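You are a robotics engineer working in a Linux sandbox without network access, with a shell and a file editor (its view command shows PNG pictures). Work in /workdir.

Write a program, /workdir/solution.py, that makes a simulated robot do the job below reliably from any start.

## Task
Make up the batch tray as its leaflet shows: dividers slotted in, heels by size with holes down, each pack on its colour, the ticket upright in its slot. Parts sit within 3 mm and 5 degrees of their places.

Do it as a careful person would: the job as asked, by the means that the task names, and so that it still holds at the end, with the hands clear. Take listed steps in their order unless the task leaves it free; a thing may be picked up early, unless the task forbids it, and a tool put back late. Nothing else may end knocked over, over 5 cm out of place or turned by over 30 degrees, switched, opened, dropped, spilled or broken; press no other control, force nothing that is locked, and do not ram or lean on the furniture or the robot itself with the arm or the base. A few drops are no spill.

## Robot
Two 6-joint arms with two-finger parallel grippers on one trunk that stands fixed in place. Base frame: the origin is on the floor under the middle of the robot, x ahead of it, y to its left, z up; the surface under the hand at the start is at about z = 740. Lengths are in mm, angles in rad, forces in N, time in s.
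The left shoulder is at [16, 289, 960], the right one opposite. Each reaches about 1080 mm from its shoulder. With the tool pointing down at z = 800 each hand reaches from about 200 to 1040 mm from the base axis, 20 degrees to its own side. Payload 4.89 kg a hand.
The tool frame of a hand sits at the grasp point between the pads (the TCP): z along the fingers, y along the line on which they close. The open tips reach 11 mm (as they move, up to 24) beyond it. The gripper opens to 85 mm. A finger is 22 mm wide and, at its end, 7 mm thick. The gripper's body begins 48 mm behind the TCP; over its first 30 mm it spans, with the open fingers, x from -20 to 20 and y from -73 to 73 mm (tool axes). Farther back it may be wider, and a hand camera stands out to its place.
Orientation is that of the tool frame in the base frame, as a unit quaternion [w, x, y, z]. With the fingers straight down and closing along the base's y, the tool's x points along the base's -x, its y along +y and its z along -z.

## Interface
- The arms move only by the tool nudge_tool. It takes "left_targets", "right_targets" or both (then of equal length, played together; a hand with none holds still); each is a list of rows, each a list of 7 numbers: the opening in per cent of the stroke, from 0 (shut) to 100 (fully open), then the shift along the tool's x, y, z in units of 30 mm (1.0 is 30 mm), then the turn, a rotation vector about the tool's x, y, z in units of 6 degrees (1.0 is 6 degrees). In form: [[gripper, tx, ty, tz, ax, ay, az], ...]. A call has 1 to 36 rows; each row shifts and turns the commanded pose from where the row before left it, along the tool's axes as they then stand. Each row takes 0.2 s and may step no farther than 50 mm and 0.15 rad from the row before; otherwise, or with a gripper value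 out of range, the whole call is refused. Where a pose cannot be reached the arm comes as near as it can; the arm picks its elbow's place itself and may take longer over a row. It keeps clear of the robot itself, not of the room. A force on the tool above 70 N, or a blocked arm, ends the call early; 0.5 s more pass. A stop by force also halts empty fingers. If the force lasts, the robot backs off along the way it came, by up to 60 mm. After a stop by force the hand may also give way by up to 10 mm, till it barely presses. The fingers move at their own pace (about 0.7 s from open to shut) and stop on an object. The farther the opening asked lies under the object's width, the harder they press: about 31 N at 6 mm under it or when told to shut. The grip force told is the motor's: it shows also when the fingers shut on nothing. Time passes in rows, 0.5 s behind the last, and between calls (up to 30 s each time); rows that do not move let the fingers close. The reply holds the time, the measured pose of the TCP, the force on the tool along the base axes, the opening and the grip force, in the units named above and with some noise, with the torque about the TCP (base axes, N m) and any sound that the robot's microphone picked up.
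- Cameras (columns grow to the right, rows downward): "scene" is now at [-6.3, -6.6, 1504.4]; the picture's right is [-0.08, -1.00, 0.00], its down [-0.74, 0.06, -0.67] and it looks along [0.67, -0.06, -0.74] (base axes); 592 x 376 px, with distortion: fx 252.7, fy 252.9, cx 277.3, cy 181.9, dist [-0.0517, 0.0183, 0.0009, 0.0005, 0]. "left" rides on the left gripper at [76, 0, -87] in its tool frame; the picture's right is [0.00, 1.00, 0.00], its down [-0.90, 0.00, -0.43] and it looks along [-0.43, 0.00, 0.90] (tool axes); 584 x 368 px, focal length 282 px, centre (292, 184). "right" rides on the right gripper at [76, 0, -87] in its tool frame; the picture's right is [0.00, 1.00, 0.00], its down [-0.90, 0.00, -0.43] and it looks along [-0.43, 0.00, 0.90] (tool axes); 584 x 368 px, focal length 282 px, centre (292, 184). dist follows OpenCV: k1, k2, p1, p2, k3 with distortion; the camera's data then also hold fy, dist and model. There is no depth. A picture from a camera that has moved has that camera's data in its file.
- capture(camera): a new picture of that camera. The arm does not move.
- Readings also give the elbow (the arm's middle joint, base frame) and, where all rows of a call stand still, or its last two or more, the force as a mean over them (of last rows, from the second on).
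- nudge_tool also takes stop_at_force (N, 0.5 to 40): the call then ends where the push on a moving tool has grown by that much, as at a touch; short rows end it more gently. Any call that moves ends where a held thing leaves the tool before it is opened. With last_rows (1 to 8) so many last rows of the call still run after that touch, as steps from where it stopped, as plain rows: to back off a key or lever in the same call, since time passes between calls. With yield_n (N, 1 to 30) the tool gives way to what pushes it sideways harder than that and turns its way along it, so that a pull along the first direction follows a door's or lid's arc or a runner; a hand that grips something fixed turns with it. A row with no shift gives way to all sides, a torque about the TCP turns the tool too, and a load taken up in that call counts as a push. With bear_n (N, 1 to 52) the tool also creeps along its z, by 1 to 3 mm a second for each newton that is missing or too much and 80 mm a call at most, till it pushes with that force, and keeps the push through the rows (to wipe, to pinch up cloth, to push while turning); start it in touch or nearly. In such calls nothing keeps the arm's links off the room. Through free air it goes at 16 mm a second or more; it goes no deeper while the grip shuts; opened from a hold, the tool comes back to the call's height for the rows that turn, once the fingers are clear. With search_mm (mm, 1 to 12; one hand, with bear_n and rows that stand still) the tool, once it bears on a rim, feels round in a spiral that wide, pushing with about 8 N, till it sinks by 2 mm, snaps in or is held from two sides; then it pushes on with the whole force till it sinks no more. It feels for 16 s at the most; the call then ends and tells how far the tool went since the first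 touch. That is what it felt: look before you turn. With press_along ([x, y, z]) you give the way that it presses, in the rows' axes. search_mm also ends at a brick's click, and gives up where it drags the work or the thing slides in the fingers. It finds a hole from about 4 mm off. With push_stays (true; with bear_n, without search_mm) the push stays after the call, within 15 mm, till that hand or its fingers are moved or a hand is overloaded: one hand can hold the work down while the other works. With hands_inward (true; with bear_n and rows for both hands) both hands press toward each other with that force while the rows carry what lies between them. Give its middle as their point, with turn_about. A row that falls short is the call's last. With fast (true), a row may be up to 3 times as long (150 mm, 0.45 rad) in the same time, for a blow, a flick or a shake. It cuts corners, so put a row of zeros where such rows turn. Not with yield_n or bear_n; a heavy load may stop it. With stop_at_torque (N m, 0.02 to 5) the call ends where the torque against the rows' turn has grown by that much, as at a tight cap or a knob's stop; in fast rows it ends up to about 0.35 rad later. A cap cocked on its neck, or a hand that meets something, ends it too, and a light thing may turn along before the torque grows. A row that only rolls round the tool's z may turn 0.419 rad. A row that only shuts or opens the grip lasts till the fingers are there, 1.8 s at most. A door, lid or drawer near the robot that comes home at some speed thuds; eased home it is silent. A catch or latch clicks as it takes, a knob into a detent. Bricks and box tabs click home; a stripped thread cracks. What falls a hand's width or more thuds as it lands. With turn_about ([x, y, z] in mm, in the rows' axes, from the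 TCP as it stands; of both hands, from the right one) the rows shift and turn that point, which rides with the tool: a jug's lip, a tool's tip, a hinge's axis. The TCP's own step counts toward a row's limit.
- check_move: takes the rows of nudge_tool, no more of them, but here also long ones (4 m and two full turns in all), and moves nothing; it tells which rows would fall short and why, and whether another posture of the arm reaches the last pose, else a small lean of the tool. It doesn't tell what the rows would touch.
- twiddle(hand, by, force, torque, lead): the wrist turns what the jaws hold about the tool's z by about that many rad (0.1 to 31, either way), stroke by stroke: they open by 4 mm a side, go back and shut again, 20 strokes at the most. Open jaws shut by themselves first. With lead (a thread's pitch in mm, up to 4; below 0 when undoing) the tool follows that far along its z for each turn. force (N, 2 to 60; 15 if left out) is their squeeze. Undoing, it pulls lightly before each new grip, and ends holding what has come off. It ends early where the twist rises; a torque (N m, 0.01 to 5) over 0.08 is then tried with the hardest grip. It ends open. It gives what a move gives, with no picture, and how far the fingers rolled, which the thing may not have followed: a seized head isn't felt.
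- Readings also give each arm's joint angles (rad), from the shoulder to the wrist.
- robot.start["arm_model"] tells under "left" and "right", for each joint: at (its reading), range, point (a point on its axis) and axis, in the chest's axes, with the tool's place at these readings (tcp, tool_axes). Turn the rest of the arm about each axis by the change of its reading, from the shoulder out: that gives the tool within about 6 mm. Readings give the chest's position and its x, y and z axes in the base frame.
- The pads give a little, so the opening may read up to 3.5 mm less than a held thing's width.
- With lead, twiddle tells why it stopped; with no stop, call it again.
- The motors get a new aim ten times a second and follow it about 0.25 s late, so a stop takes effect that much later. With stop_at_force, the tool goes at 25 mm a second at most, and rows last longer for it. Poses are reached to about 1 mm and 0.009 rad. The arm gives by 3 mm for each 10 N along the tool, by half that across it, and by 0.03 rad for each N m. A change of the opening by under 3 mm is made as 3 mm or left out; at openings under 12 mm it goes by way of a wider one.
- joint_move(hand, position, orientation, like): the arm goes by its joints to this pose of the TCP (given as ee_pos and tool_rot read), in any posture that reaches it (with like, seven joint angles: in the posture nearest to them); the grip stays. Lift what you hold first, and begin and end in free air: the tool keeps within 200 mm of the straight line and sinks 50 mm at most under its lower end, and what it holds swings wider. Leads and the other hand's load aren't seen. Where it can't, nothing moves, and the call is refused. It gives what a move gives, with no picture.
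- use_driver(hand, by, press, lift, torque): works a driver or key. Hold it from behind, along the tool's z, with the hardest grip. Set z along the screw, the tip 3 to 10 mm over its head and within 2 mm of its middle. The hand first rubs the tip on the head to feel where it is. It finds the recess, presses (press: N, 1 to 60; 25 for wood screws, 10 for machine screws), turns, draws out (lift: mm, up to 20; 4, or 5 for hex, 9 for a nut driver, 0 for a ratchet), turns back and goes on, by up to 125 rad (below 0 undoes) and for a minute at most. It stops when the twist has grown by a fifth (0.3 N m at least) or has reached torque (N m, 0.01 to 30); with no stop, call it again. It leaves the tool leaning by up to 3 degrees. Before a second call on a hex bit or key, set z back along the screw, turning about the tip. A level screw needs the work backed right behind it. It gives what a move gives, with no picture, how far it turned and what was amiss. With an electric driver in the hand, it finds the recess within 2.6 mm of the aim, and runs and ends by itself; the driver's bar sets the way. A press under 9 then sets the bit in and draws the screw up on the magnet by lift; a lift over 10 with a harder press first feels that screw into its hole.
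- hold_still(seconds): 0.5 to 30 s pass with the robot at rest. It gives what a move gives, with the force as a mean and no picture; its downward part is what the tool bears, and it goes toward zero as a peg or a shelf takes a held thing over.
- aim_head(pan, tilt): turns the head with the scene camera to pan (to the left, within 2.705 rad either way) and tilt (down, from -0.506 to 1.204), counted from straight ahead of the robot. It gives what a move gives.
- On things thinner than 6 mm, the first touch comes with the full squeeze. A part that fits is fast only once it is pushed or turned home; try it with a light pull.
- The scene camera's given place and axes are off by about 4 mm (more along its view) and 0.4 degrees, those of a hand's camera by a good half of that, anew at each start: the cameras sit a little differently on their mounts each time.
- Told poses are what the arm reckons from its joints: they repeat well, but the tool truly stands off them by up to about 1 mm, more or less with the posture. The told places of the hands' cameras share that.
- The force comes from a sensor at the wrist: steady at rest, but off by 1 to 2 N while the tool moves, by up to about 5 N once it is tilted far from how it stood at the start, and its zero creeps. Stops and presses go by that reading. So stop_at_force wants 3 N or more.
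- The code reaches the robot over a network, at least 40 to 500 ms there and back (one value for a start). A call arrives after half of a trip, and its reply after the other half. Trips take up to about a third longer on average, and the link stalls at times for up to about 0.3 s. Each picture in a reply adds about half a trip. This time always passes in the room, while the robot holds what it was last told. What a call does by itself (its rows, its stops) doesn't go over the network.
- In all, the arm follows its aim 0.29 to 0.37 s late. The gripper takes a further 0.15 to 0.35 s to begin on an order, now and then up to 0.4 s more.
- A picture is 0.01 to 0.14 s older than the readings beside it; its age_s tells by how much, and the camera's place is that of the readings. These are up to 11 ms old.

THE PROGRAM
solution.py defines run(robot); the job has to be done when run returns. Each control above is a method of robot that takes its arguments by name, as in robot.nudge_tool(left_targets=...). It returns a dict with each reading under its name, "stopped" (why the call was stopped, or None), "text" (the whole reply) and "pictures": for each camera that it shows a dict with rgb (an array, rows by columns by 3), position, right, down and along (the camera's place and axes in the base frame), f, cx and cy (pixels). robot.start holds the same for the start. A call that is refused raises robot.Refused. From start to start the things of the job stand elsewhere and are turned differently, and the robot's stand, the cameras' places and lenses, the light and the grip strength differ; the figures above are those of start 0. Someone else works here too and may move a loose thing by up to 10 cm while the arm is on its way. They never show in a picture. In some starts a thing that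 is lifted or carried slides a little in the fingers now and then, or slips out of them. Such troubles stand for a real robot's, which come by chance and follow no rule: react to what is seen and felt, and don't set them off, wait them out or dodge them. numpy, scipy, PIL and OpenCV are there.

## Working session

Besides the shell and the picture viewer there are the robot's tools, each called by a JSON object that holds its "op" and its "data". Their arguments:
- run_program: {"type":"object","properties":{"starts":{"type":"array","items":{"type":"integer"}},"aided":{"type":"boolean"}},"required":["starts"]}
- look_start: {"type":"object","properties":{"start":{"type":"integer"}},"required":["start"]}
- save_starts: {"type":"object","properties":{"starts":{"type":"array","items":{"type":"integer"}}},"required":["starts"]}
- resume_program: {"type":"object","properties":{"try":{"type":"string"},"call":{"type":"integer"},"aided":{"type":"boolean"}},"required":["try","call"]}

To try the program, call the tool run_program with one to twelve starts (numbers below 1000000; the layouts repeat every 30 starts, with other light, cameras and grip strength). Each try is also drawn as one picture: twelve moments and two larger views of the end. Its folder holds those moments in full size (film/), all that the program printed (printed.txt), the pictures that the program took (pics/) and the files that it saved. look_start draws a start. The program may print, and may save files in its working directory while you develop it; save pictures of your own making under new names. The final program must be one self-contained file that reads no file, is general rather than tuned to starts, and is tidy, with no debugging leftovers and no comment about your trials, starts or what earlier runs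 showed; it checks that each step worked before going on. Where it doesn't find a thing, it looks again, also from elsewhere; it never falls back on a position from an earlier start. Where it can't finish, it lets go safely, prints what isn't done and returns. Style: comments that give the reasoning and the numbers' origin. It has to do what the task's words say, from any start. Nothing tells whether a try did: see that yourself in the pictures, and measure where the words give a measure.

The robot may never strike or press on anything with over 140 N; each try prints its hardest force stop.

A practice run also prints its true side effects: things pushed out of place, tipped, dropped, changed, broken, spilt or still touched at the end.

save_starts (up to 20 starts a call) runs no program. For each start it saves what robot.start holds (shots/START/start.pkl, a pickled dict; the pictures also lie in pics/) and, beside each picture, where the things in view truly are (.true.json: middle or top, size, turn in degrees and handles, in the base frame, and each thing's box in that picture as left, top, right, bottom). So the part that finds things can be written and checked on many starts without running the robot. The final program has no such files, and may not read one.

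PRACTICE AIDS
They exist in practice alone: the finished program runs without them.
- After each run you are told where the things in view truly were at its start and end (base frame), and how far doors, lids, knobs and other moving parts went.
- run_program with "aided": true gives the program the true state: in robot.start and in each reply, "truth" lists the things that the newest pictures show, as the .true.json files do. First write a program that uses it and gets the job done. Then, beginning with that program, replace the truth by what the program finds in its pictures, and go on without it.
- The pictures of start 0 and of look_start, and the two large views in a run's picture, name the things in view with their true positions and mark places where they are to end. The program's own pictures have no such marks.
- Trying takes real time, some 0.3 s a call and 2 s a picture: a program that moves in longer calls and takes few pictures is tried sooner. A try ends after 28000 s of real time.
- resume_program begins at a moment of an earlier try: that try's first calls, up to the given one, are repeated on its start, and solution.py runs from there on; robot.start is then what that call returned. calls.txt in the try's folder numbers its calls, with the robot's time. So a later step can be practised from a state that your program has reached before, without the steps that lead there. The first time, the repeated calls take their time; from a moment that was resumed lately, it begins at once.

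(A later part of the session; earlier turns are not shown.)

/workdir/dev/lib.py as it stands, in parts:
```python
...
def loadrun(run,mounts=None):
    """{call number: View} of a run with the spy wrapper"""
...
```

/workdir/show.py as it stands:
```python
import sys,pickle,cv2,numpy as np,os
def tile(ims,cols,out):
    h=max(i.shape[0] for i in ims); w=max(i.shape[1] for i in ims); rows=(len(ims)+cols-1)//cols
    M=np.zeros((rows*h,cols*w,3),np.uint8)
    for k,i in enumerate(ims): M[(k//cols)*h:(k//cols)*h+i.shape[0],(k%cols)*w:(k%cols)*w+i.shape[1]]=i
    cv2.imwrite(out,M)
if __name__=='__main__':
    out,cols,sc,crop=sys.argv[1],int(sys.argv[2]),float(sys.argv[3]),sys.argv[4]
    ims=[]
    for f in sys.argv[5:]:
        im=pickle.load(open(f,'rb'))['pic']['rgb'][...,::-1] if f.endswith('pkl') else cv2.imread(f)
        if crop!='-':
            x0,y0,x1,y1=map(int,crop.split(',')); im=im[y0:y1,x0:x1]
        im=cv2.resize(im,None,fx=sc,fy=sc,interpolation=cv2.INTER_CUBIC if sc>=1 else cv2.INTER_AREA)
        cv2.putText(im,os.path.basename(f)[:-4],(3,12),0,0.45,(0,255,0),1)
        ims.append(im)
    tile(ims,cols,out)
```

```bash
cd /workdir; cat src/6_job.py; cat dev/log.py dev/lib.py dev/pic.py
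```

```text
# -------------------------------------------------------------------------------------- job

WORK_AREA = ((750.0, 0.0), (400.0, 660.0))      # middle and half size of the bench within reach
SURE = 0.7          # a thing's own model agrees by 0.8 to 1, one of the next size by 0.6 at most
TRAVEL = BENCH + 140.0      # an empty hand at this height is over everything on the bench
PARKED = {hand: flat(450, 520 * SIDE[hand], 1100) @ DOWN for hand in HANDS}
SWEEP_STEP = {"heel": 15 * DEG, "pack": 6 * DEG, "divider": 2 * DEG}    # 4 to 7 mm at the ends


class Part:
    def __init__(self, kind, pose):
        self.kind, self.pose = kind, pose


class Job:
    def __init__(self, robot):
        self.arms = Arms(robot)
        self.tray = None
        self.contents = []      # (kind, pose in the tray) of what has been put in
        self.loose = []         # the parts that wait on the bench
        self.vacated = []       # parts as they lay before they were taken: the bench is free there

    # ---- getting about

    def relief(self, without=None):
        relief = Relief()
        x, y = INSIDE
        relief.add(self.tray, rectangle(x, y), FLOOR)
        for way in (1, -1):
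            relief.add(self.tray, rectangle(WALL / 2, y + WALL) + (way * (x + WALL / 2), 0), RIM)
            relief.add(self.tray, rectangle(x, WALL / 2) + (0, way * (y + WALL / 2)), RIM)
            for slot in SHORT_SLOTS:        # the ribs that hold the dividers' ends
                relief.add(self.tray, rectangle(6.4, 2.7) + (slot, way * (y - 2.7)), RIM)
            for slot in LONG_SLOTS:
                relief.add(self.tray, rectangle(2.7, 6.4) + (way * (x - 2.7), slot), RIM)
        relief.add(self.tray, rectangle(38.5, 7) + TICKET_SLOT, RIM)
        for kind, pose in self.contents:
            relief.add(self.tray @ pose, kind.outline, kind.height)
        for part in self.loose:
            if part is not without:
                relief.add(part.pose, part.kind.outline, part.kind.height)
        return relief

    def overhead(self, hand, pose):
        """The pose lifted to the height for travel, and drawn in toward the arm if that is too far."""
        pose = raised(pose, max(0.0, TRAVEL - pose[2, 3]))
        inward = np.r_[np.multiply(ARM_BASE, (1, SIDE[hand], 1))[:2] - pose[:2, 3], 0]
        while Posture(hand, pose).stretch > UPPER_ARM + FOREARM - 6:
            pose = frame(0.005 * inward) @ pose
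        return pose

    def travel(self, hand, goal):
        """Take an empty hand to goal, over the top of everything."""
        way = [self.overhead(hand, self.arms.aim[hand]), self.overhead(hand, goal), goal]
        if self.arms.move(hand, *way) or np.linalg.norm(self.arms.pose(hand)[:3, 3] - goal[:3, 3]) > 10:
            raise Trouble(f"the {hand} hand did not get where it should")

    def park(self, hand):
        if np.linalg.norm(self.arms.aim[hand][:3, 3] - PARKED[hand][:3, 3]) > 10:
            self.travel(hand, PARKED[hand])

    def feel_down(self, hand, goal, force=4.0):
        """Go to goal with a stop at touch, the last 8 mm at 5 mm a second. Returns the way left."""
        left = goal[:3, 3] - self.arms.aim[hand][:3, 3]
        near = frame(-8 * left / max(np.linalg.norm(left), 8)) @ goal
        way = path(hand, self.arms.aim[hand], near, 4.0, 0.03) + path(hand, near, goal, 1.0, 0.01)
        self.arms.play({hand: way}, stop_at_force=force)
        return float(np.linalg.norm(goal[:3, 3] - self.arms.pose(hand)[:3, 3]))

    # ---- finding things

    def overview(self, shift=0.0):
        """Four pictures from 430 mm up that take in the bench; shift moves them for a second opinion."""
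        views = []
        for x, y, pitch in ((740, 250, 27), (570, 370, 12)):
            goals = {hand: camera_at((x + shift / 2, (y + shift) * SIDE[hand], 1170), 0, pitch * DEG)
                     for hand in HANDS}
            self.arms.move_both({hand: self.overhead(hand, self.arms.aim[hand]) for hand in HANDS})
            self.arms.move_both(goals)
            views += [self.arms.view(hand) for hand in HANDS]
        return views

    def look_at(self, point, reach, yaws=(0, 40, -40, 80, -80), slant=15):
        """A picture of a point by the hand that gets there best; the other hand keeps out of the way."""
        for slant, yaw in itertools.product((slant, 30, 45), yaws):
            pose = camera_on(point, reach, yaw * DEG, slant * DEG)
            hand = min(HANDS, key=lambda hand: Posture(hand, pose).stretch)
            if Posture(hand, pose).possible():
                self.park(OTHER[hand])
                self.travel(hand, pose)
                return self.arms.view(hand)
        raise Trouble("a place to look at is out of reach")

    def find_tray(self, views, centre, half, yaws):
        model = tray_model(self.contents)
        return best_fit(views, model, sweep(views, model, BENCH, centre, half, yaws, cell=4.0, count=4),
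                        reaches=(10, 8, 5, 3, 2, 1))

    def set_up(self):
        """Find the tray, correct both cameras' mounts on its prints and find the parts."""
        model = tray_model()
        for shift in (0, -70, 70):
            views = self.overview(shift)
            _, tray = self.find_tray(views, *WORK_AREA, np.arange(0, 360, 4) * DEG)
            close = []
            for hand in ("right", "left"):
                self.park(OTHER[hand])
                # Turned and slanted differently, so that a mount's shifts and turns can be told apart.
                for yaw, slant in ((-80, 20), (0, 25), (80, 5)):
                    pose = camera_on(tray[:3, 3], 275, yaw * DEG * SIDE[hand], slant * DEG)
                    if Posture(hand, pose).possible():
                        self.travel(hand, pose)
                        close.append(self.arms.view(hand))
            tray, mounts = calibrate(views + close, model, tray)
            scores = [agreement([view], model, tray) for view in close]
            log('tray', show(tray), mounts, np.array(scores))  #DEV
            if len(scores) >= 4 and min(scores) > 0.35:
                self.tray, self.arms.mount = tray, mounts
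                return self.take_stock(views)
        raise Trouble("the tray was not found")

    def sightings(self, kind, views, centre, half):
        """Where parts of a kind may lie on the bench: (agreement, pose), the best first."""
        z = BENCH + kind.rest
        if kind is TICKET:
            spots = [spot for view in views for spot in yellow_spots(view, z + 32)
                     if np.all(np.abs(spot[:2] - centre) < half)]
            spots = {tuple(np.round(spot[:2] / 10)): spot for spot in spots}.values()
            # Its face toward the robot is taken for its front.
            found = [best_fit(views, kind.model, [flat(x, y, z, yaw * DEG) for yaw in range(-165, 0, 30)],
                              reaches=(12, 8, 5, 3, 2, 1)) for x, y, _ in spots]
        else:
            yaws = np.arange(0, 2 * np.pi, SWEEP_STEP[kind.family])
            found = [fit(views, kind.model, pose) for pose in sweep(views, kind.model, z, centre, half, yaws, count=10)]
        return sorted((result for result in found if not self.over_tray(result[1])), key=lambda result: -result[0])

    def over_tray(self, pose):
        return bool(np.all(np.abs((inverse(self.tray) @ pose)[:2, 3]) < np.add(INSIDE, WALL)))

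    def take_stock(self, views):
        rack = Model()
        for name, y in RACK:
            rack.join(DIVIDERS[name].model, flat(0, y, 0))
        poses = sweep(views, rack, BENCH + DIVIDERS["long"].rest, *WORK_AREA, np.arange(0, 360, 2) * DEG, 3.0)
        score, pose = best_fit(views, rack, poses, reaches=(8, 5, 3, 2, 1))
        log('rack', score, show(pose))  #DEV
        self.loose += [Part(DIVIDERS[name], pose @ flat(0, y, 0)) for name, y in RACK[::-1]]
        for kind in HEELS + PACKS + [TICKET]:
            for score, pose in self.sightings(kind, views, *WORK_AREA)[:2 if kind in HEELS else 1]:
                log(' ', kind, round(score, 2), show(pose)[[0, 1, 5]])  #DEV
                self.loose.append(Part(kind, pose))

    def follow_tray(self, view):
        """Check the tray's place on a picture. Returns False if it is not where it was."""
        score, tray = fit([view], tray_model(self.contents), self.tray, spread=(3, 3, 0, 0, 0, 0.003), least=0.02)
        log('  tray', round(score, 2), showd(self.tray, tray)[[0, 1, 5]])  #DEV
        if score > 0.4:
            self.tray = tray
        return score > 0.4

    # ---- taking a part

    def take(self, part, plan):
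        """Grip a part and lift it. Returns the tool's pose in its frame."""
        arms, hand, grasp, kind = self.arms, plan.hand, plan.grasp, part.kind
        relief = self.relief(without=part)
        self.park(OTHER[hand])
        tool = part.pose @ grasp.take
        arms.opening[hand] = STROKE
        self.travel(hand, hovering(tool))
        spread = (3, 30, 0, 0, 0, 0.5) if kind.family == "divider" else LYING
        score, pose = fit([arms.view(hand)], kind.model, part.pose, spread=spread, least=0.15)
        log('  look', round(score, 2), showd(part.pose, pose)[[0, 1, 5]], true_error(arms, kind, pose))  #DEV
        if score < 0.5:
            raise Trouble(f"the {kind} is not where it was")
        part.pose = pose
        tool = pose @ grasp.take
        opening = opening_for(grasp, tool, relief)
        arms.opening[hand] = opening
        arms.move(hand, hovering(tool), hovering(tool), hovering(tool), tool @ frame((0, 0, -30)))
        if self.feel_down(hand, tool) > 3:
            raise Trouble(f"the fingers met something at the {kind}")
        width = arms.grip(hand, grasp.width - 7)
        log('  grip', width, 'of', grasp.width, 'opening', opening, arms.reading[hand + '_ft_force'], showd(tool, arms.pose(hand)))  #DEV
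        if not grasp.width - 4.5 < width < grasp.width + 3:
            raise Trouble(f"the fingers did not shut on the {kind}")
        self.loose.remove(part)
        self.vacated.append(Part(kind, pose))
        # Out along the part's own upright, as the ticket has to leave its stand that way.
        out = arms.aim[hand] @ inverse(grasp.hold) @ frame((0, 0, 20)) @ grasp.hold
        arms.view(hand); log('  gripped', true_error(arms, kind, arms.pose(hand) @ inverse(grasp.hold)))  #DEV
        self.hold_on(arms.move(hand, out, step=6.0), hand, kind, grasp)
        return grasp.hold

    def hold_on(self, stopped, hand, kind, grasp):
        if stopped or self.arms.width(hand) < max(0.8, grasp.width - 5.5):
            raise Trouble(f"the {kind} left the fingers")

    def carry(self, hand, kind, grasp, goal):
        """Carry a part to CLEAR over the tray's rim at goal, no higher than the way there asks for."""
        start, relief = self.arms.aim[hand], self.relief()
        body = apply(inverse(grasp.hold), np.concatenate(
            [np.linspace(a, b, 40) for a, b in zip(kind.body, np.roll(kind.body, 1, 0))]))
        points = np.r_[body, hand_points(round(grasp.width))]
        end = raised(goal, BENCH + RIM + CLEAR - goal[2, 3]) @ grasp.hold
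        level = raised(start, end[2, 3] - start[2, 3])
        extra = max(0.0, CLEAR + max(relief.lift_needed(pose, points) for pose in path(hand, level, end, 8, 0.04)))
        way = [raised(level, extra), raised(end, extra), end]
        log('  carry extra', round(extra))  #DEV
        self.hold_on(self.arms.move(hand, *way, step=30.0, turn=0.1), hand, kind, grasp)

    # ---- putting it in

    def set_down(self, kind, plan, place):
        """Lay a heel or pack at place, given in the tray's frame."""
        arms, hand, grasp = self.arms, plan.hand, plan.grasp
        view = arms.view(hand)
        expected = arms.pose(hand) @ inverse(grasp.hold)
        held = expected
        log('  held', round(agreement([view], kind.held_model, held), 2), true_error(arms, kind, held))  #DEV
        view.hide(apply(held, kind.body))
        self.follow_tray(view)
        tool = self.tray @ place @ inverse(held) @ arms.pose(hand)
        fall = fall_height(grasp, tool, self.relief())
        arms.move(hand, raised(tool, arms.aim[hand][2, 3] - tool[2, 3]), step=10.0)
        left = self.feel_down(hand, raised(tool, fall))
        log('  down: fall', round(fall, 1), 'left', round(left, 1), showd(raised(tool, fall), arms.pose(hand)))  #DEV
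        arms.grip(hand, grasp.width + RELEASE)
        arms.move(hand, raised(arms.aim[hand], 20), step=6.0)
        arms.opening[hand] = STROKE
        arms.move(hand, raised(arms.aim[hand], 10), hovering(tool))
        view = arms.view(hand)
        score, pose = fit([view], kind.model, self.tray @ place)
        self.contents.append((kind, inverse(self.tray) @ pose))
        self.follow_tray(view)
        log('  lies', round(score, 2), showd(self.tray @ place, pose)[[0, 1, 5]], true_error(arms, kind, self.tray @ place))  #DEV
        self.contents[-1] = (kind, inverse(self.tray) @ pose)

    def see_plate(self, view, kind, expected):
        """Where an upright plate is that may have slid or swung in its own plane."""
        spread = (10, 0.3, 5, 0, 0.1, 0.001)
        swing = 5.0 / kind.outline[:, 0].max()
        starts = [expected @ frame((0, 0, z), (0, k * swing, 0)) for z in (0, -5, 5) for k in (0, -1, 1, -2, 2)]
        _, pose = best_fit([view], kind.held_model, starts, spread=spread, reaches=(4, 3, 2))
        return best_fit([view], kind.held_model, [pose @ frame((x, 0, 0)) for x in range(-12, 13, 4)],
                        spread=spread, reaches=(3, 2, 1, 1))

    def slot_in(self, kind, plan, place):
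        arms, hand, grasp = self.arms, plan.hand, plan.grasp
        expected = arms.pose(hand) @ inverse(grasp.hold)
        view = arms.view(hand)
        view.hide(apply(expected, kind.body), margin=6)
        self.follow_tray(view)
        log('  held', true_error(arms, kind, expected))  #DEV
        hold = grasp.hold
        seat = self.tray @ place
        depth = RIM - place[2, 3]
        if kind is TICKET:
            arms.move(hand, raised(seat, depth + 6) @ hold, step=6.0, turn=0.03)
        else:
            half = DIVIDER_LENGTH[kind.name] / 2

            def end_at(back, height, rise):
                return seat @ frame((half - back, 0, height), (0, rise / (2 * half), 0)) @ frame((-half, 0, 0)) @ hold

            arms.move(hand, end_at(1.5, depth + 5, 13), step=6.0, turn=0.03)
            left = self.feel_down(hand, end_at(1.5, depth - 10, 13))
            log('  end in', round(left, 1), arms.reading[hand + '_ft_force'])  #DEV
            stopped = arms.move(hand, end_at(-1.6, depth - 10, 13), step=0.5, stop_at_force=3)
            log('  at wall', bool(stopped), showd(end_at(0, depth - 10, 13) @ inverse(hold), arms.pose(hand) @ inverse(hold)), arms.reading[hand + '_ft_force'])  #DEV
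            reached = offset(end_at(0, depth - 10, 13) @ inverse(hold), arms.aim[hand] @ inverse(hold))[0]
            seat = seat @ frame((reached - 0.7, 0, 0))
            arms.move(hand, end_at(0, depth - 10, 0), step=1.0, turn=0.005, stop_at_force=8)
            log('  level', arms.reading['stopped'], arms.reading[hand + '_ft_force'], arms.reading[hand + '_ft_torque'])  #DEV
        left = self.feel_down(hand, raised(seat, -4) @ hold, force=6)
        log('  seated', round(left, 1), showd(seat, arms.pose(hand) @ inverse(hold)), arms.reading[hand + '_ft_force'])  #DEV
        arms.grip(hand, 20)
        arms.move(hand, raised(arms.aim[hand], 20), step=10.0)
        arms.move(hand, raised(arms.aim[hand], 20))
        self.contents.append((kind, place))
        view = arms.view(hand)
        log('  stands', true_error(arms, kind, self.tray @ place))  #DEV
        if left > 9:
            raise Trouble('not seated')

    def bring(self, kind, places):
        """Put one part of a kind in one of places, which are given in the tray's frame."""
        options = []
        for part in self.loose:
            if part.kind is kind:
                plan = plan_move(kind, part.pose, [self.tray @ place for place in places], self.relief(without=part))
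                if plan:
                    options.append((plan.price, part, plan))
        if not options:
            raise Trouble(f"no way to bring the {kind}")
        _, part, plan = options[0] if kind.family == "divider" else min(options, key=lambda option: option[0])
        place = inverse(self.tray) @ plan.goal
        log(f'{kind} t={self.arms.reading["clock"]} by {plan.hand} price {plan.price:.1f} from', show(part.pose)[[0, 1, 5]], 'to', show(place)[[0, 1, 5]])  #DEV
        self.take(part, plan)
        self.carry(plan.hand, kind, plan.grasp, plan.goal)
        if kind.family in ("divider", "ticket"):
            self.slot_in(kind, plan, place)
        else:
            self.set_down(kind, plan, place)


def steps():
    """The leaflet's order: each part's kind and its place, with a plate's other way round as second."""
    for y in LONG_SLOTS:
        yield DIVIDERS["long"], [flat(0, y, FLOOR)]
    for x in SHORT_SLOTS:
        yield DIVIDERS["short"], [flat(x, 0, FLOOR, way * np.pi / 2) for way in (1, -1)]
    for kind, x in itertools.product(HEELS, HEEL_COLUMNS):
        yield kind, [flat(x, ROWS[kind.name], FLOOR)]
    for kind in PACKS:
        yield kind, [flat(PACK_COLUMN, ROWS[kind.name], FLOOR)]
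    yield TICKET, [flat(*TICKET_SLOT, TICKET_IN_SLOT, yaw) for yaw in (0, np.pi)]


def run(robot):
    job = Job(robot)
    job.set_up()
    for kind, places in steps():
        try:
            job.bring(kind, places)
        except Trouble as trouble:
            print(trouble)
            log('TROUBLE', trouble)  #DEV
            for hand in HANDS: job.arms.view(hand); log(job.arms.reading['text'], job.arms.robot.truth)  #DEV
            break
    for hand in HANDS:
        job.park(hand)
    job.look_at(job.tray[:3, 3], 300)  #DEV

# ---- development wrapper (not part of the solution)
import pickle as _pickle
np.set_printoptions(suppress=True, precision=2, linewidth=200)
def show(F): return np.r_[F[:3,3],np.degrees(Rotation.from_matrix(F[:3,:3]).as_rotvec())]
def showd(a,b): return offset(a,b)/[1,1,1,DEG,DEG,DEG]
_LOG=open('log.txt','w')
def log(*a): print(*a,file=_LOG,flush=True)
class _Spy:
    def __init__(s,r): s.r=r; s.start=r.start; s.Refused=r.Refused; s.n=0; s.last=r.start; s.truth=r.start.get('truth')
    def __getattr__(s,name):
        def call(**k):
            out=getattr(s.r,name)(**k); s.n+=1; s.truth=out.get('truth',s.truth)
            if name=='capture':
                h=k['camera']; log(f'  #{s.n} picture {h}')
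                _pickle.dump(dict(pic={a:b for a,b in out['pictures'][h].items() if a!='rgb'},hand=h,truth=out.get('truth'),read={a:b for a,b in s.last.items() if a!='pictures'}),open(f'p{s.n:03d}.pkl','wb'))
            elif 'clock' in out:
                s.last=out
                if out['stopped'] or 'heard' in out['text'] or 'sound' in out['text']: log(f'  #{s.n} t={out["clock"]} stopped:',out['stopped'],[l for l in out['text'].split('\n') if 'heard' in l or 'sound' in l])
            return out
        return call
def true_error(arms,kind,pose):
    T=arms.robot.truth
    if not T: return ''
    c=pose@frame((0,0,kind.height/2))
    L=[t for t in T if all(w in t['name'] for w in str(kind).split()) and 'stand' not in t['name']]
    if not L: return 'TRUE unseen'
    t=min(L,key=lambda t:np.linalg.norm(c[:3,3]-t['centre']))
    d=c[:3,:3].T@(t['centre']-c[:3,3])
    return 'TRUE-est %s yaw %.1f tilt %s'%(np.round(d,1),wrap(t['yaw']*DEG-yaw_of(c))/DEG,t['tilt'])
_run=run
def run(robot): _run(_Spy(robot))
import glob,pickle,sys,os,time,json
for _f in sorted(glob.glob('/workdir/src/[0-9]*.py')): exec(compile(open(_f).read(),_f,'exec'))
sys.path.insert(0,'/workdir')
from show import tile
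np.set_printoptions(suppress=True,precision=2,linewidth=200)
def toolpose(read,h):
    q=read[h+'_tool_rot']; return frame(read[h+'_ee_pos'],Rotation.from_quat([q[1],q[2],q[3],q[0]]).as_rotvec())
def loadview(f,mounts):
    d=pickle.load(open(f,'rb')); h=d['hand']; v=View(h,d['pic'],mounts[h]); v.hand=h; v.read=d['read']; v.rgb=d['pic']['rgb']; v.name=os.path.basename(f)
    for k in HANDS:
        T=toolpose(d['read'],k)
        for b in finger_bodies(d['read'][k+'_gripper_width'])+(HAND_BODIES if k!=h else []): v.hide(apply(T,b))
    return v
def overlay(v,items,sc=2,mask=True):
    im=cv2.resize(np.ascontiguousarray(v.rgb[...,::-1]),None,fx=sc,fy=sc,interpolation=cv2.INTER_CUBIC)
    if mask:
        cs,_=cv2.findContours(cv2.resize(v.free,None,fx=sc,fy=sc,interpolation=0),cv2.RETR_LIST,cv2.CHAIN_APPROX_SIMPLE); cv2.drawContours(im,cs,-1,(255,128,0),1)
    for model,pose in items:
        m=Match(v,model,pose,2.5)
        found,clear,scale,keep=m.off,m.clear,m.scale,m.seen
        uv=v.project(apply(pose,model.points[keep]))[0]
        for p,f,c,s in zip(uv,found,clear,scale):
            ok=c>.3 and abs(f)<max(.8,.8*s)
            cv2.circle(im,tuple(int(x) for x in np.round(((p+.5)*sc-.5)*8)),7,(0,200,0) if ok else (255,0,255),-1,cv2.LINE_AA,3)
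    cv2.putText(im,v.name,(3,12),0,.45,(0,255,0),1)
    return im
def show(F): return np.r_[F[:3,3],np.degrees(Rotation.from_matrix(F[:3,:3]).as_rotvec())]

def truth_pose(t):
    F=flat(*t['centre'][:2],BENCH,t['yaw']*DEG)
    return F@frame((0,-7,0)) if 'tray' in t['name'] else F

def loadrun(run,mounts=None):
    """{call number: View} of a run with the spy wrapper"""
    ps=sorted(glob.glob(run+'/p[0-9]*.pkl'),key=lambda f:int(os.path.basename(f)[1:-4]))
    out={}
    js=[(f,json.load(open(f))) for f in sorted(glob.glob(run+'/pics/*.json'),key=lambda f:int(os.path.basename(f).split('_')[0])) if 'true' not in f and not os.path.basename(f).startswith('000_')]
    k=0
    for f in ps:
        d=pickle.load(open(f,'rb')); h=d['hand']
        while not (js[k][0].endswith(h+'.json') and np.allclose(js[k][1].get('position',js[k][1].get('pos')),d['pic']['position'],atol=0.2)): k+=1
        d['pic']['rgb']=cv2.imread(js[k][0][:-5]+'.png')[...,::-1]; png=js[k][0][:-5]+'.png'; k+=1
        v=View(h,d['pic'],np.zeros(6) if mounts is None else mounts[h]); v.read=d['read']; v.rgb=d['pic']['rgb']; v.name=os.path.basename(f); v.truth=d['truth']; v.png=png
        v.tool={k_:toolpose(d['read'],k_) for k_ in HANDS}
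        for k_ in HANDS:
            for b in finger_bodies(d['read'][k_+'_gripper_width'])+(HAND_BODIES if k_!=h else []): v.hide(apply(v.tool[k_],b))
        out[int(os.path.basename(f)[1:-4])]=v
    return out
def showd(a,b): return offset(a,b)/[1,1,1,DEG,DEG,DEG]
exec(open('/workdir/dev/lib.py').read())
# usage: pic.py out scale run:call run:call ...
out,sc=sys.argv[1],float(sys.argv[2]); ims=[]; cache={}
for a in sys.argv[3:]:
    r,k=a.split(':'); r=glob.glob(f'/workdir/runs/{r}')[0]
    V=cache.setdefault(r,None) or loadrun(r); cache[r]=V
    v=V[int(k)] if int(k)>0 else list(V.values())[int(k)]
    im=cv2.resize(np.ascontiguousarray(v.rgb[...,::-1]),None,fx=sc,fy=sc,interpolation=cv2.INTER_CUBIC)
    cv2.putText(im,a+' '+v.hand,(3,14),0,.5,(0,255,0),1); ims.append(im)
n=2 if len(ims)<=4 else 3
n=min(n,len(ims))
while len(ims)%n: ims.append(ims[0]*0)
cv2.imwrite(out,np.vstack([np.hstack(ims[i:i+n]) for i in range(0,len(ims),n)]))
```

View /workdir/v/a.png

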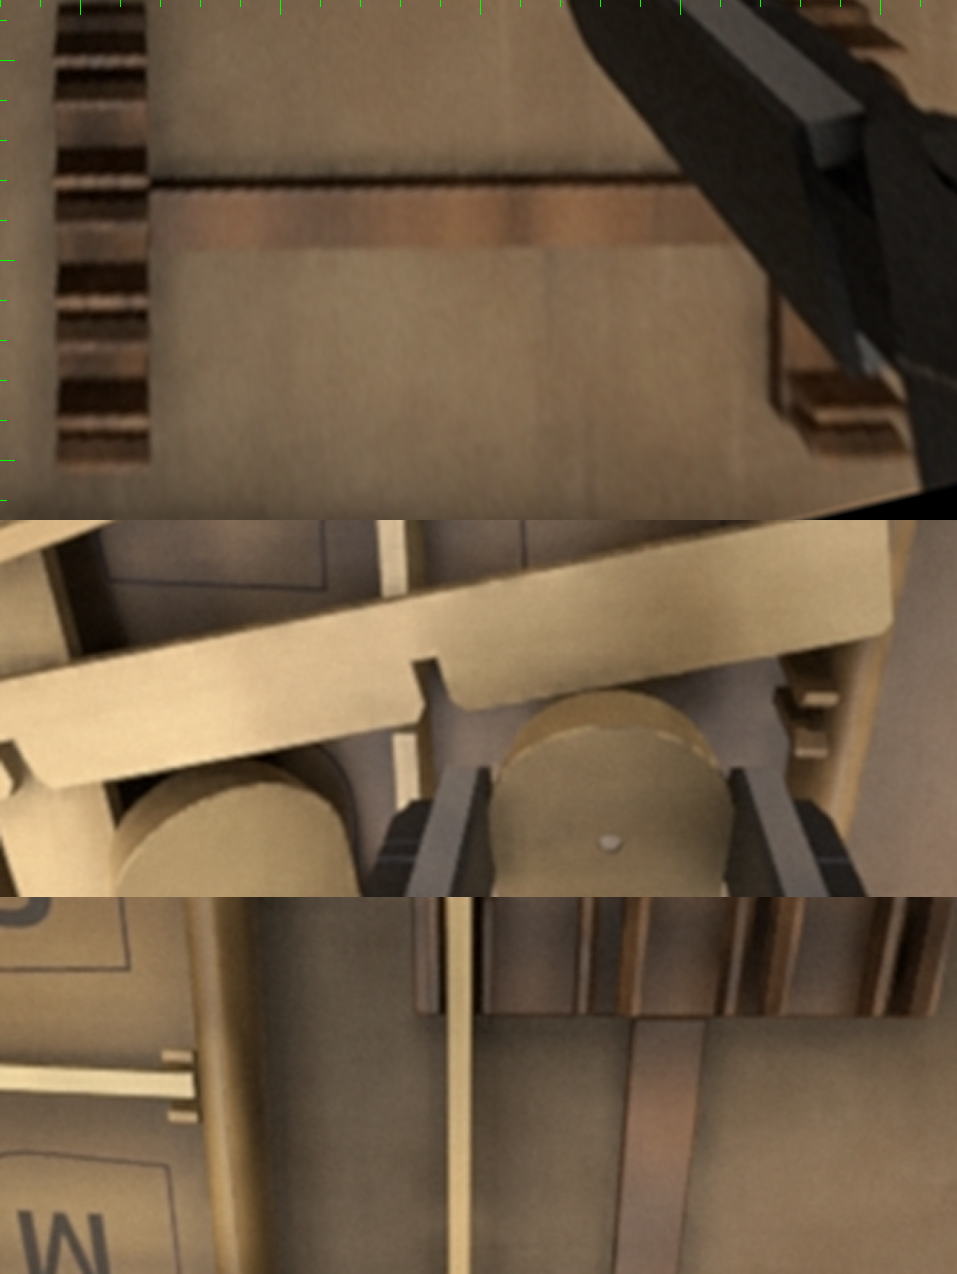

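```bash
cd /workdir; ls runs | tail -30; ls runs/011_start32; cat t9.py; cat t8.py; cat truth.py; tail -30 runs/011_start32/log.txt
```

```text
004_start0
005_start11
006_start0
007_start11
007_start17
007_start19
007_start22
007_start24
007_start9
008_start0
009_start30
010_start30
011_start31
011_start32
011_start33
011_start34
011_start35
011_start37
012_start61
012_start66
012_start67
012_start68
012_start69
012_start71
012_start75
012_start77
012_start79
012_start81
012_start84
012_start86
cal.pickle
calls.txt
film
film.png
log.txt
p003.pkl
p004.pkl
p007.pkl
p008.pkl
p011.pkl
p013.pkl
p015.pkl
p018.pkl
p020.pkl
p022.pkl
p024.pkl
p028.pkl
p031.pkl
p040.pkl
p042.pkl
p046.pkl
p049.pkl
p058.pkl
p060.pkl
p064.pkl
p067.pkl
p076.pkl
p078.pkl
p082.pkl
p085.pkl
p094.pkl
p096.pkl
p100.pkl
p103.pkl
p109.pkl
p112.pkl
p116.pkl
p119.pkl
p125.pkl
p128.pkl
p132.pkl
p136.pkl
p142.pkl
p145.pkl
p149.pkl
p152.pkl
p158.pkl
p160.pkl
p164.pkl
p167.pkl
p173.pkl
p176.pkl
p180.pkl
p183.pkl
p189.pkl
p192.pkl
p196.pkl
p199.pkl
p205.pkl
p207.pkl
p211.pkl
p214.pkl
p220.pkl
p222.pkl
p226.pkl
p229.pkl
p235.pkl
p238.pkl
p242.pkl
p245.pkl
p246.pkl
p249.pkl
pics
printed.txt
solution.py
exec(open('dev/lib.py').read())
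def cal(r):
    V=loadrun(r); vs=list(V.values())[:10]
    t=[t for v in vs for t in v.truth if 'tray' in t['name']][0]
    tray,mounts=calibrate(vs,tray_model(),truth_pose(t))
    pickle.dump((tray,mounts),open(r+'/cal.pickle','wb')); return tray,mounts
for s in (31,32,33,34,35,37): cal(f'runs/011_start{s}')
def ortho(v,F,hx,hy,px=5):
    xs=np.arange(-hx,hx,1/px); ys=np.arange(hy,-hy,-1/px)
    g=np.stack(np.broadcast_arrays(xs[None],ys[:,None],0.),-1)
    p=v.project(apply(F,g))[0].astype(np.float32)
    im=cv2.remap(np.ascontiguousarray(v.rgb[...,::-1]),p[...,0],p[...,1],cv2.INTER_CUBIC)
    for x in range(-int(hx)//10*10,int(hx)+1,10): cv2.line(im,(int((x+hx)*px),0),(int((x+hx)*px),6 if x%50 else 14),(0,255,0),1)
    for y in range(-int(hy)//10*10,int(hy)+1,10): cv2.line(im,(0,int((hy-y)*px)),(6 if y%50 else 14,int((hy-y)*px)),(0,255,0),1)
    return im
r='runs/011_start32'; tray,mounts=pickle.load(open(r+'/cal.pickle','rb')); V=loadrun(r,mounts)
print({t['name']:(t['centre'],t['size'],t['yaw']) for v in V.values() for t in v.truth if 'rack' in t['name'] or 'stand' in t['name']})
rack=flat(617,254,BENCH,-2*DEG)
ims=[]
for k,v in V.items():
    if k>90 and v.shows(apply(rack,[(-85,0,10),(-85,50,10),(-85,-50,10)])).all(): print(k,np.round(v.pose[:3,3]),end=' ')
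k=max([k for k,v in V.items() if k>90 and v.shows(apply(rack,[(-85,0,10),(-85,50,10),(-85,-50,10)])).all()],key=lambda k:-np.linalg.norm(V[k].pose[:3,3]-apply(rack,(-85,0,10))))
print('use',k)
a=ortho(V[k],rack@frame((0,0,14)),120,65,4)
tray0,m0=pickle.load(open('runs/010_start30/cal.pickle','rb')); W=loadrun('runs/010_start30',m0)
b=cv2.resize(np.ascontiguousarray(W[169].rgb[130:260,90:420,::-1]),None,fx=2.9,fy=2.9,interpolation=cv2.INTER_CUBIC)
c=cv2.resize(np.ascontiguousarray(V[64].rgb[0:130,130:460,::-1]),None,fx=2.9,fy=2.9,interpolation=cv2.INTER_CUBIC) if 64 in V else b
kk=[k for k in V if 70<k<85]; print(kk)
c=cv2.resize(np.ascontiguousarray(V[kk[1]].rgb[0:130,130:460,::-1]),None,fx=2.9,fy=2.9,interpolation=cv2.INTER_CUBIC)
cv2.imwrite('v/a.png',np.vstack([a[:,:957],b[:,:957],c[:,:957]]))
exec(open('dev/lib.py').read())
ims=[]
for s in sys.argv[1:]:
    r=f'runs/012_start{s}'
    tray,mounts=pickle.load(open(r+'/cal.pickle','rb'))
    V=list(loadrun(r,mounts).values())
    row=[]
    for v in V[:4]:
        red,green,blue=np.moveaxis(np.log(cv2.GaussianBlur(v.image,(0,0),0.8)+8),2,0)
        grid=level_grid((700,0),(200,520),10,BENCH).reshape(-1,3)
        ref=np.log(np.median(v.colours(grid),0)+8)
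        a=red-blue-(ref[0]-ref[2]); b=red-green-(ref[0]-ref[1])
        ok=(a>-0.2)&(b<0.2)
        im=v.rgb[...,::-1].copy(); im[~ok]=(im[~ok]*0.5+np.array([255,0,0])*.5); im[v.free==0]=0
        cv2.putText(im,'%s %.2f %.2f'%(s,ref[0]-ref[2],ref[0]-ref[1]),(3,14),0,.5,(0,255,0),1)
        row.append(cv2.resize(im,None,fx=.75,fy=.75,interpolation=cv2.INTER_AREA))
    ims.append(np.hstack(row))
cv2.imwrite('v/a.png',np.vstack(ims))
import json
def truth(s):
    T={}
    for c in ['scene','left','right']:
        for t in json.load(open(f'shots/{s}/pics/000_{c}.true.json'))['things']:
            T[(t['name'],tuple(t['centre']))]=t
    return [T[k] for k in sorted(T)]
right_elbow: [-29.0, -351.9, 1370.1]
left joints allow a turn about the tool's z of: [1.92, -4.014]
chest position: [0.1, 0.2, 959.9]
chest axes: [[1.0, 0.0, -0.0001], [0.0, 1.0, -0.0001], [0.0001, 0.0001, 1.0]]
head pan, tilt: [-0.101, 0.913]
stopped in row 5 (left hand): the held thing left the tool; the commanded pose is now the measured one [{'name': 'wooden batch tray', 'centre': [584.0, -3.0, 754.0], 'size': [336.0, 264.0, 28.0], 'yaw': -93.0, 'tilt': 0, 'foot_top_z': [740.0, 768.0]}, {'name': 'small bare heel', 'centre': [505.0, 121.0, 754.0], 'size': [46.0, 39.0, 16.0], 'yaw': -92.0, 'tilt': 0, 'foot_top_z': [746.0, 762.0]}, {'name': 'small bare heel', 'centre': [501.0, 38.0, 754.0], 'size': [46.0, 39.0, 16.0], 'yaw': -93.0, 'tilt': 0, 'foot_top_z': [746.0, 762.0]}, {'name': 'banded pack of grey covers', 'centre': [493.0, -79.0, 757.0], 'size': [128.0, 50.0, 22.0], 'yaw': -93.0, 'tilt': 0, 'foot_top_z': [746.0, 768.0]}, {'name': 'medium bare heel', 'centre': [583.0, 116.0, 756.0], 'size': [53.0, 45.0, 19.0], 'yaw': -93.0, 'tilt': 0, 'foot_top_z': [746.0, 765.0]}, {'name': 'medium bare heel', 'centre':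 [578.0, 33.0, 756.0], 'size': [53.0, 45.0, 19.0], 'yaw': -95.0, 'tilt': 0, 'foot_top_z': [746.0, 765.0]}, {'name': 'banded pack of white covers', 'centre': [572.0, -84.0, 757.0], 'size': [136.0, 50.0, 22.0], 'yaw': -94.0, 'tilt': 0, 'foot_top_z': [746.0, 768.0]}, {'name': 'large bare heel', 'centre': [656.0, 31.0, 757.0], 'size': [60.0, 51.0, 22.0], 'yaw': -95.0, 'tilt': 0, 'foot_top_z': [746.0, 768.0]}, {'name': 'large bare heel', 'centre': [662.0, 112.0, 757.0], 'size': [60.0, 51.0, 22.0], 'yaw': -93.0, 'tilt': 0, 'foot_top_z': [746.0, 768.0]}, {'name': 'banded pack of red covers', 'centre': [650.0, -91.0, 757.0], 'size': [146.0, 49.0, 22.0], 'yaw': -96.0, 'tilt': 0, 'foot_top_z': [746.0, 768.0]}, {'name': 'long divider', 'centre': [615.0, -4.0, 757.0], 'size': [319.0, 4.0, 22.0], 'yaw': -93.0, 'tilt': 0, 'foot_top_z': [746.0, 768.0]}, {'name': 'short divider', 'centre': [581.0, 75.0, 757.0], 'size': [233.0, 4.0, 22.0], 'yaw': -3.0, 'tilt': 0, 'foot_top_z': [746.0, 768.0]}, {'name': 'long divider', 'centre': [537.0, 0.0, 757.0], 'size': [319.0, 4.0, 22.0], 'yaw': -93.0, 'tilt': 0, 'foot_top_z': [746.0, 768.0]}, {'name': 'short divider', 'centre': [576.0, -6.0, 757.0], 'size': [233.0, 4.0, 22.0], 'yaw': -3.0, 'tilt': 0, 'foot_top_z': [746.0, 768.0]}, {'name': 'yellow batch ticket', 'centre': [730.0, 13.0, 756.0], 'size': [66.0, 2.0, 55.0], 'yaw': -79.0, 'tilt': 64, 'foot_top_z': [740.0, 772.0]}, {'name': 'ticket stand', 'centre': [766.0, 61.0, 751.0], 'size': [60.0, 40.0, 22.0], 'yaw': -77.0, 'tilt': 0, 'foot_top_z': [740.0, 762.0]}]
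  #246 picture right
clock: 535.7
left_ee_pos: [727.2, -34.5, 842.7]
left_tool_rot: [-0.002, 0.69, 0.724, 0.001]
left_ft_force: [0.4, -0.1, 0.3]
left_ft_torque: [-0.01, 0.08, 0.02]
left_gripper_width: 0.0
left_finger_force: 19.8
left_joint angles: [0.433, 0.894, 0.0, 1.044, 1.934, 1.574, -1.089]
left_elbow: [358.1, 275.0, 1226.0]
right_ee_pos: [449.2, -519.1, 1099.6]
right_tool_rot: [-0.002, -0.001, 1.0, -0.001]
right_ft_force: [-0.3, 0.3, 0.9]
right_ft_torque: [-0.03, -0.02, 0.0]
right_gripper_width: 85.1
right_finger_force: 0.1
right_joint angles: [-0.588, -0.265, 0.0, 1.909, 1.641, 1.574, -0.588]
right_elbow: [-29.0, -351.9, 1370.1]
left joints allow a turn about the tool's z of: [1.92, -4.014]
chest position: [0.1, 0.2, 959.9]
chest axes: [[1.0, 0.0, -0.0001], [0.0, 1.0, -0.0001], [0.0001, 0.0001, 1.0]]
head pan, tilt: [-0.101, 0.913]
stopped in row 5 (left hand): the held thing left the tool; the commanded pose is now the measured one [{'name': 'wooden batch tray', 'centre': [584.0, -3.0, 754.0], 'size': [336.0, 264.0, 28.0], 'yaw': -93.0, 'tilt': 0, 'foot_top_z': [740.0, 768.0]}, {'name': 'small bare heel', 'centre': [505.0, 121.0, 754.0], 'size': [46.0, 39.0, 16.0], 'yaw': -92.0, 'tilt': 0, 'foot_top_z': [746.0, 762.0]}, {'name': 'small bare heel', 'centre': [501.0, 38.0, 754.0], 'size': [46.0, 39.0, 16.0], 'yaw': -93.0, 'tilt': 0, 'foot_top_z': [746.0, 762.0]}, {'name': 'banded pack of grey covers', 'centre': [493.0, -79.0, 757.0], 'size': [128.0, 50.0, 22.0], 'yaw': -93.0, 'tilt': 0, 'foot_top_z': [746.0, 768.0]}, {'name': 'medium bare heel', 'centre': [583.0, 116.0, 756.0], 'size': [53.0, 45.0, 19.0], 'yaw': -93.0, 'tilt': 0, 'foot_top_z': [746.0, 765.0]}, {'name': 'medium bare heel', 'centre': [578.0, 33.0, 756.0], 'size': [53.0, 45.0, 19.0], 'yaw': -95.0, 'tilt':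 0, 'foot_top_z': [746.0, 765.0]}, {'name': 'banded pack of white covers', 'centre': [572.0, -84.0, 757.0], 'size': [136.0, 50.0, 22.0], 'yaw': -94.0, 'tilt': 0, 'foot_top_z': [746.0, 768.0]}, {'name': 'large bare heel', 'centre': [656.0, 31.0, 757.0], 'size': [60.0, 51.0, 22.0], 'yaw': -95.0, 'tilt': 0, 'foot_top_z': [746.0, 768.0]}, {'name': 'large bare heel', 'centre': [662.0, 112.0, 757.0], 'size': [60.0, 51.0, 22.0], 'yaw': -93.0, 'tilt': 0, 'foot_top_z': [746.0, 768.0]}, {'name': 'banded pack of red covers', 'centre': [650.0, -91.0, 757.0], 'size': [146.0, 49.0, 22.0], 'yaw': -96.0, 'tilt': 0, 'foot_top_z': [746.0, 768.0]}, {'name': 'long divider', 'centre': [615.0, -4.0, 757.0], 'size': [319.0, 4.0, 22.0], 'yaw': -93.0, 'tilt': 0, 'foot_top_z': [746.0, 768.0]}, {'name': 'short divider', 'centre': [581.0, 75.0, 757.0], 'size': [233.0, 4.0, 22.0], 'yaw': -3.0, 'tilt': 0, 'foot_top_z': [746.0, 768.0]}, {'name': 'long divider', 'centre': [537.0, 0.0, 757.0], 'size': [319.0, 4.0, 22.0], 'yaw': -93.0, 'tilt': 0, 'foot_top_z': [746.0, 768.0]}, {'name': 'short divider', 'centre': [576.0, -6.0, 757.0], 'size': [233.0, 4.0, 22.0], 'yaw': -3.0, 'tilt': 0, 'foot_top_z': [746.0, 768.0]}, {'name': 'yellow batch ticket', 'centre': [730.0, 13.0, 756.0], 'size': [66.0, 2.0, 55.0], 'yaw': -79.0, 'tilt': 64, 'foot_top_z': [740.0, 772.0]}, {'name': 'ticket stand', 'centre': [766.0, 61.0, 751.0], 'size': [60.0, 40.0, 22.0], 'yaw': -77.0, 'tilt': 0, 'foot_top_z': [740.0, 762.0]}]
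  #249 picture right
```

```bash
cd /workdir; python3 dev/pic.py v/a.png 1.0 012_start61:1 2>&1 | tail -1; python3 - <<'E'
exec(open('/workdir/dev/lib.py').read())
V=loadrun('runs/012_start61'); print(list(V))
V=loadrun('runs/011_start32'); print(list(V))
E
```

```text
KeyError: 1
[3, 4, 7, 8, 11, 13, 15, 18, 20, 22]
[3, 4, 7, 8, 11, 13, 15, 18, 20, 22, 24, 28, 31, 40, 42, 46, 49, 58, 60, 64, 67, 76, 78, 82, 85, 94, 96, 100, 103, 109, 112, 116, 119, 125, 128, 132, 136, 142, 145, 149, 152, 158, 160, 164, 167, 173, 176, 180, 183, 189, 192, 196, 199, 205, 207, 211, 214, 220, 222, 226, 229, 235, 238, 242, 245, 246, 249]
```

```bash
cd /workdir; python3 dev/pic.py v/a.png 0.9 012_start61:3 012_start61:4 012_start61:7 012_start61:8 011_start32:245 011_start32:249; ls start0/pics; cp start0/pics/000_scene.png v/b.png
```

```text
000_left.json
000_left.png
000_right.json
000_right.png
000_scene.json
000_scene.png
```

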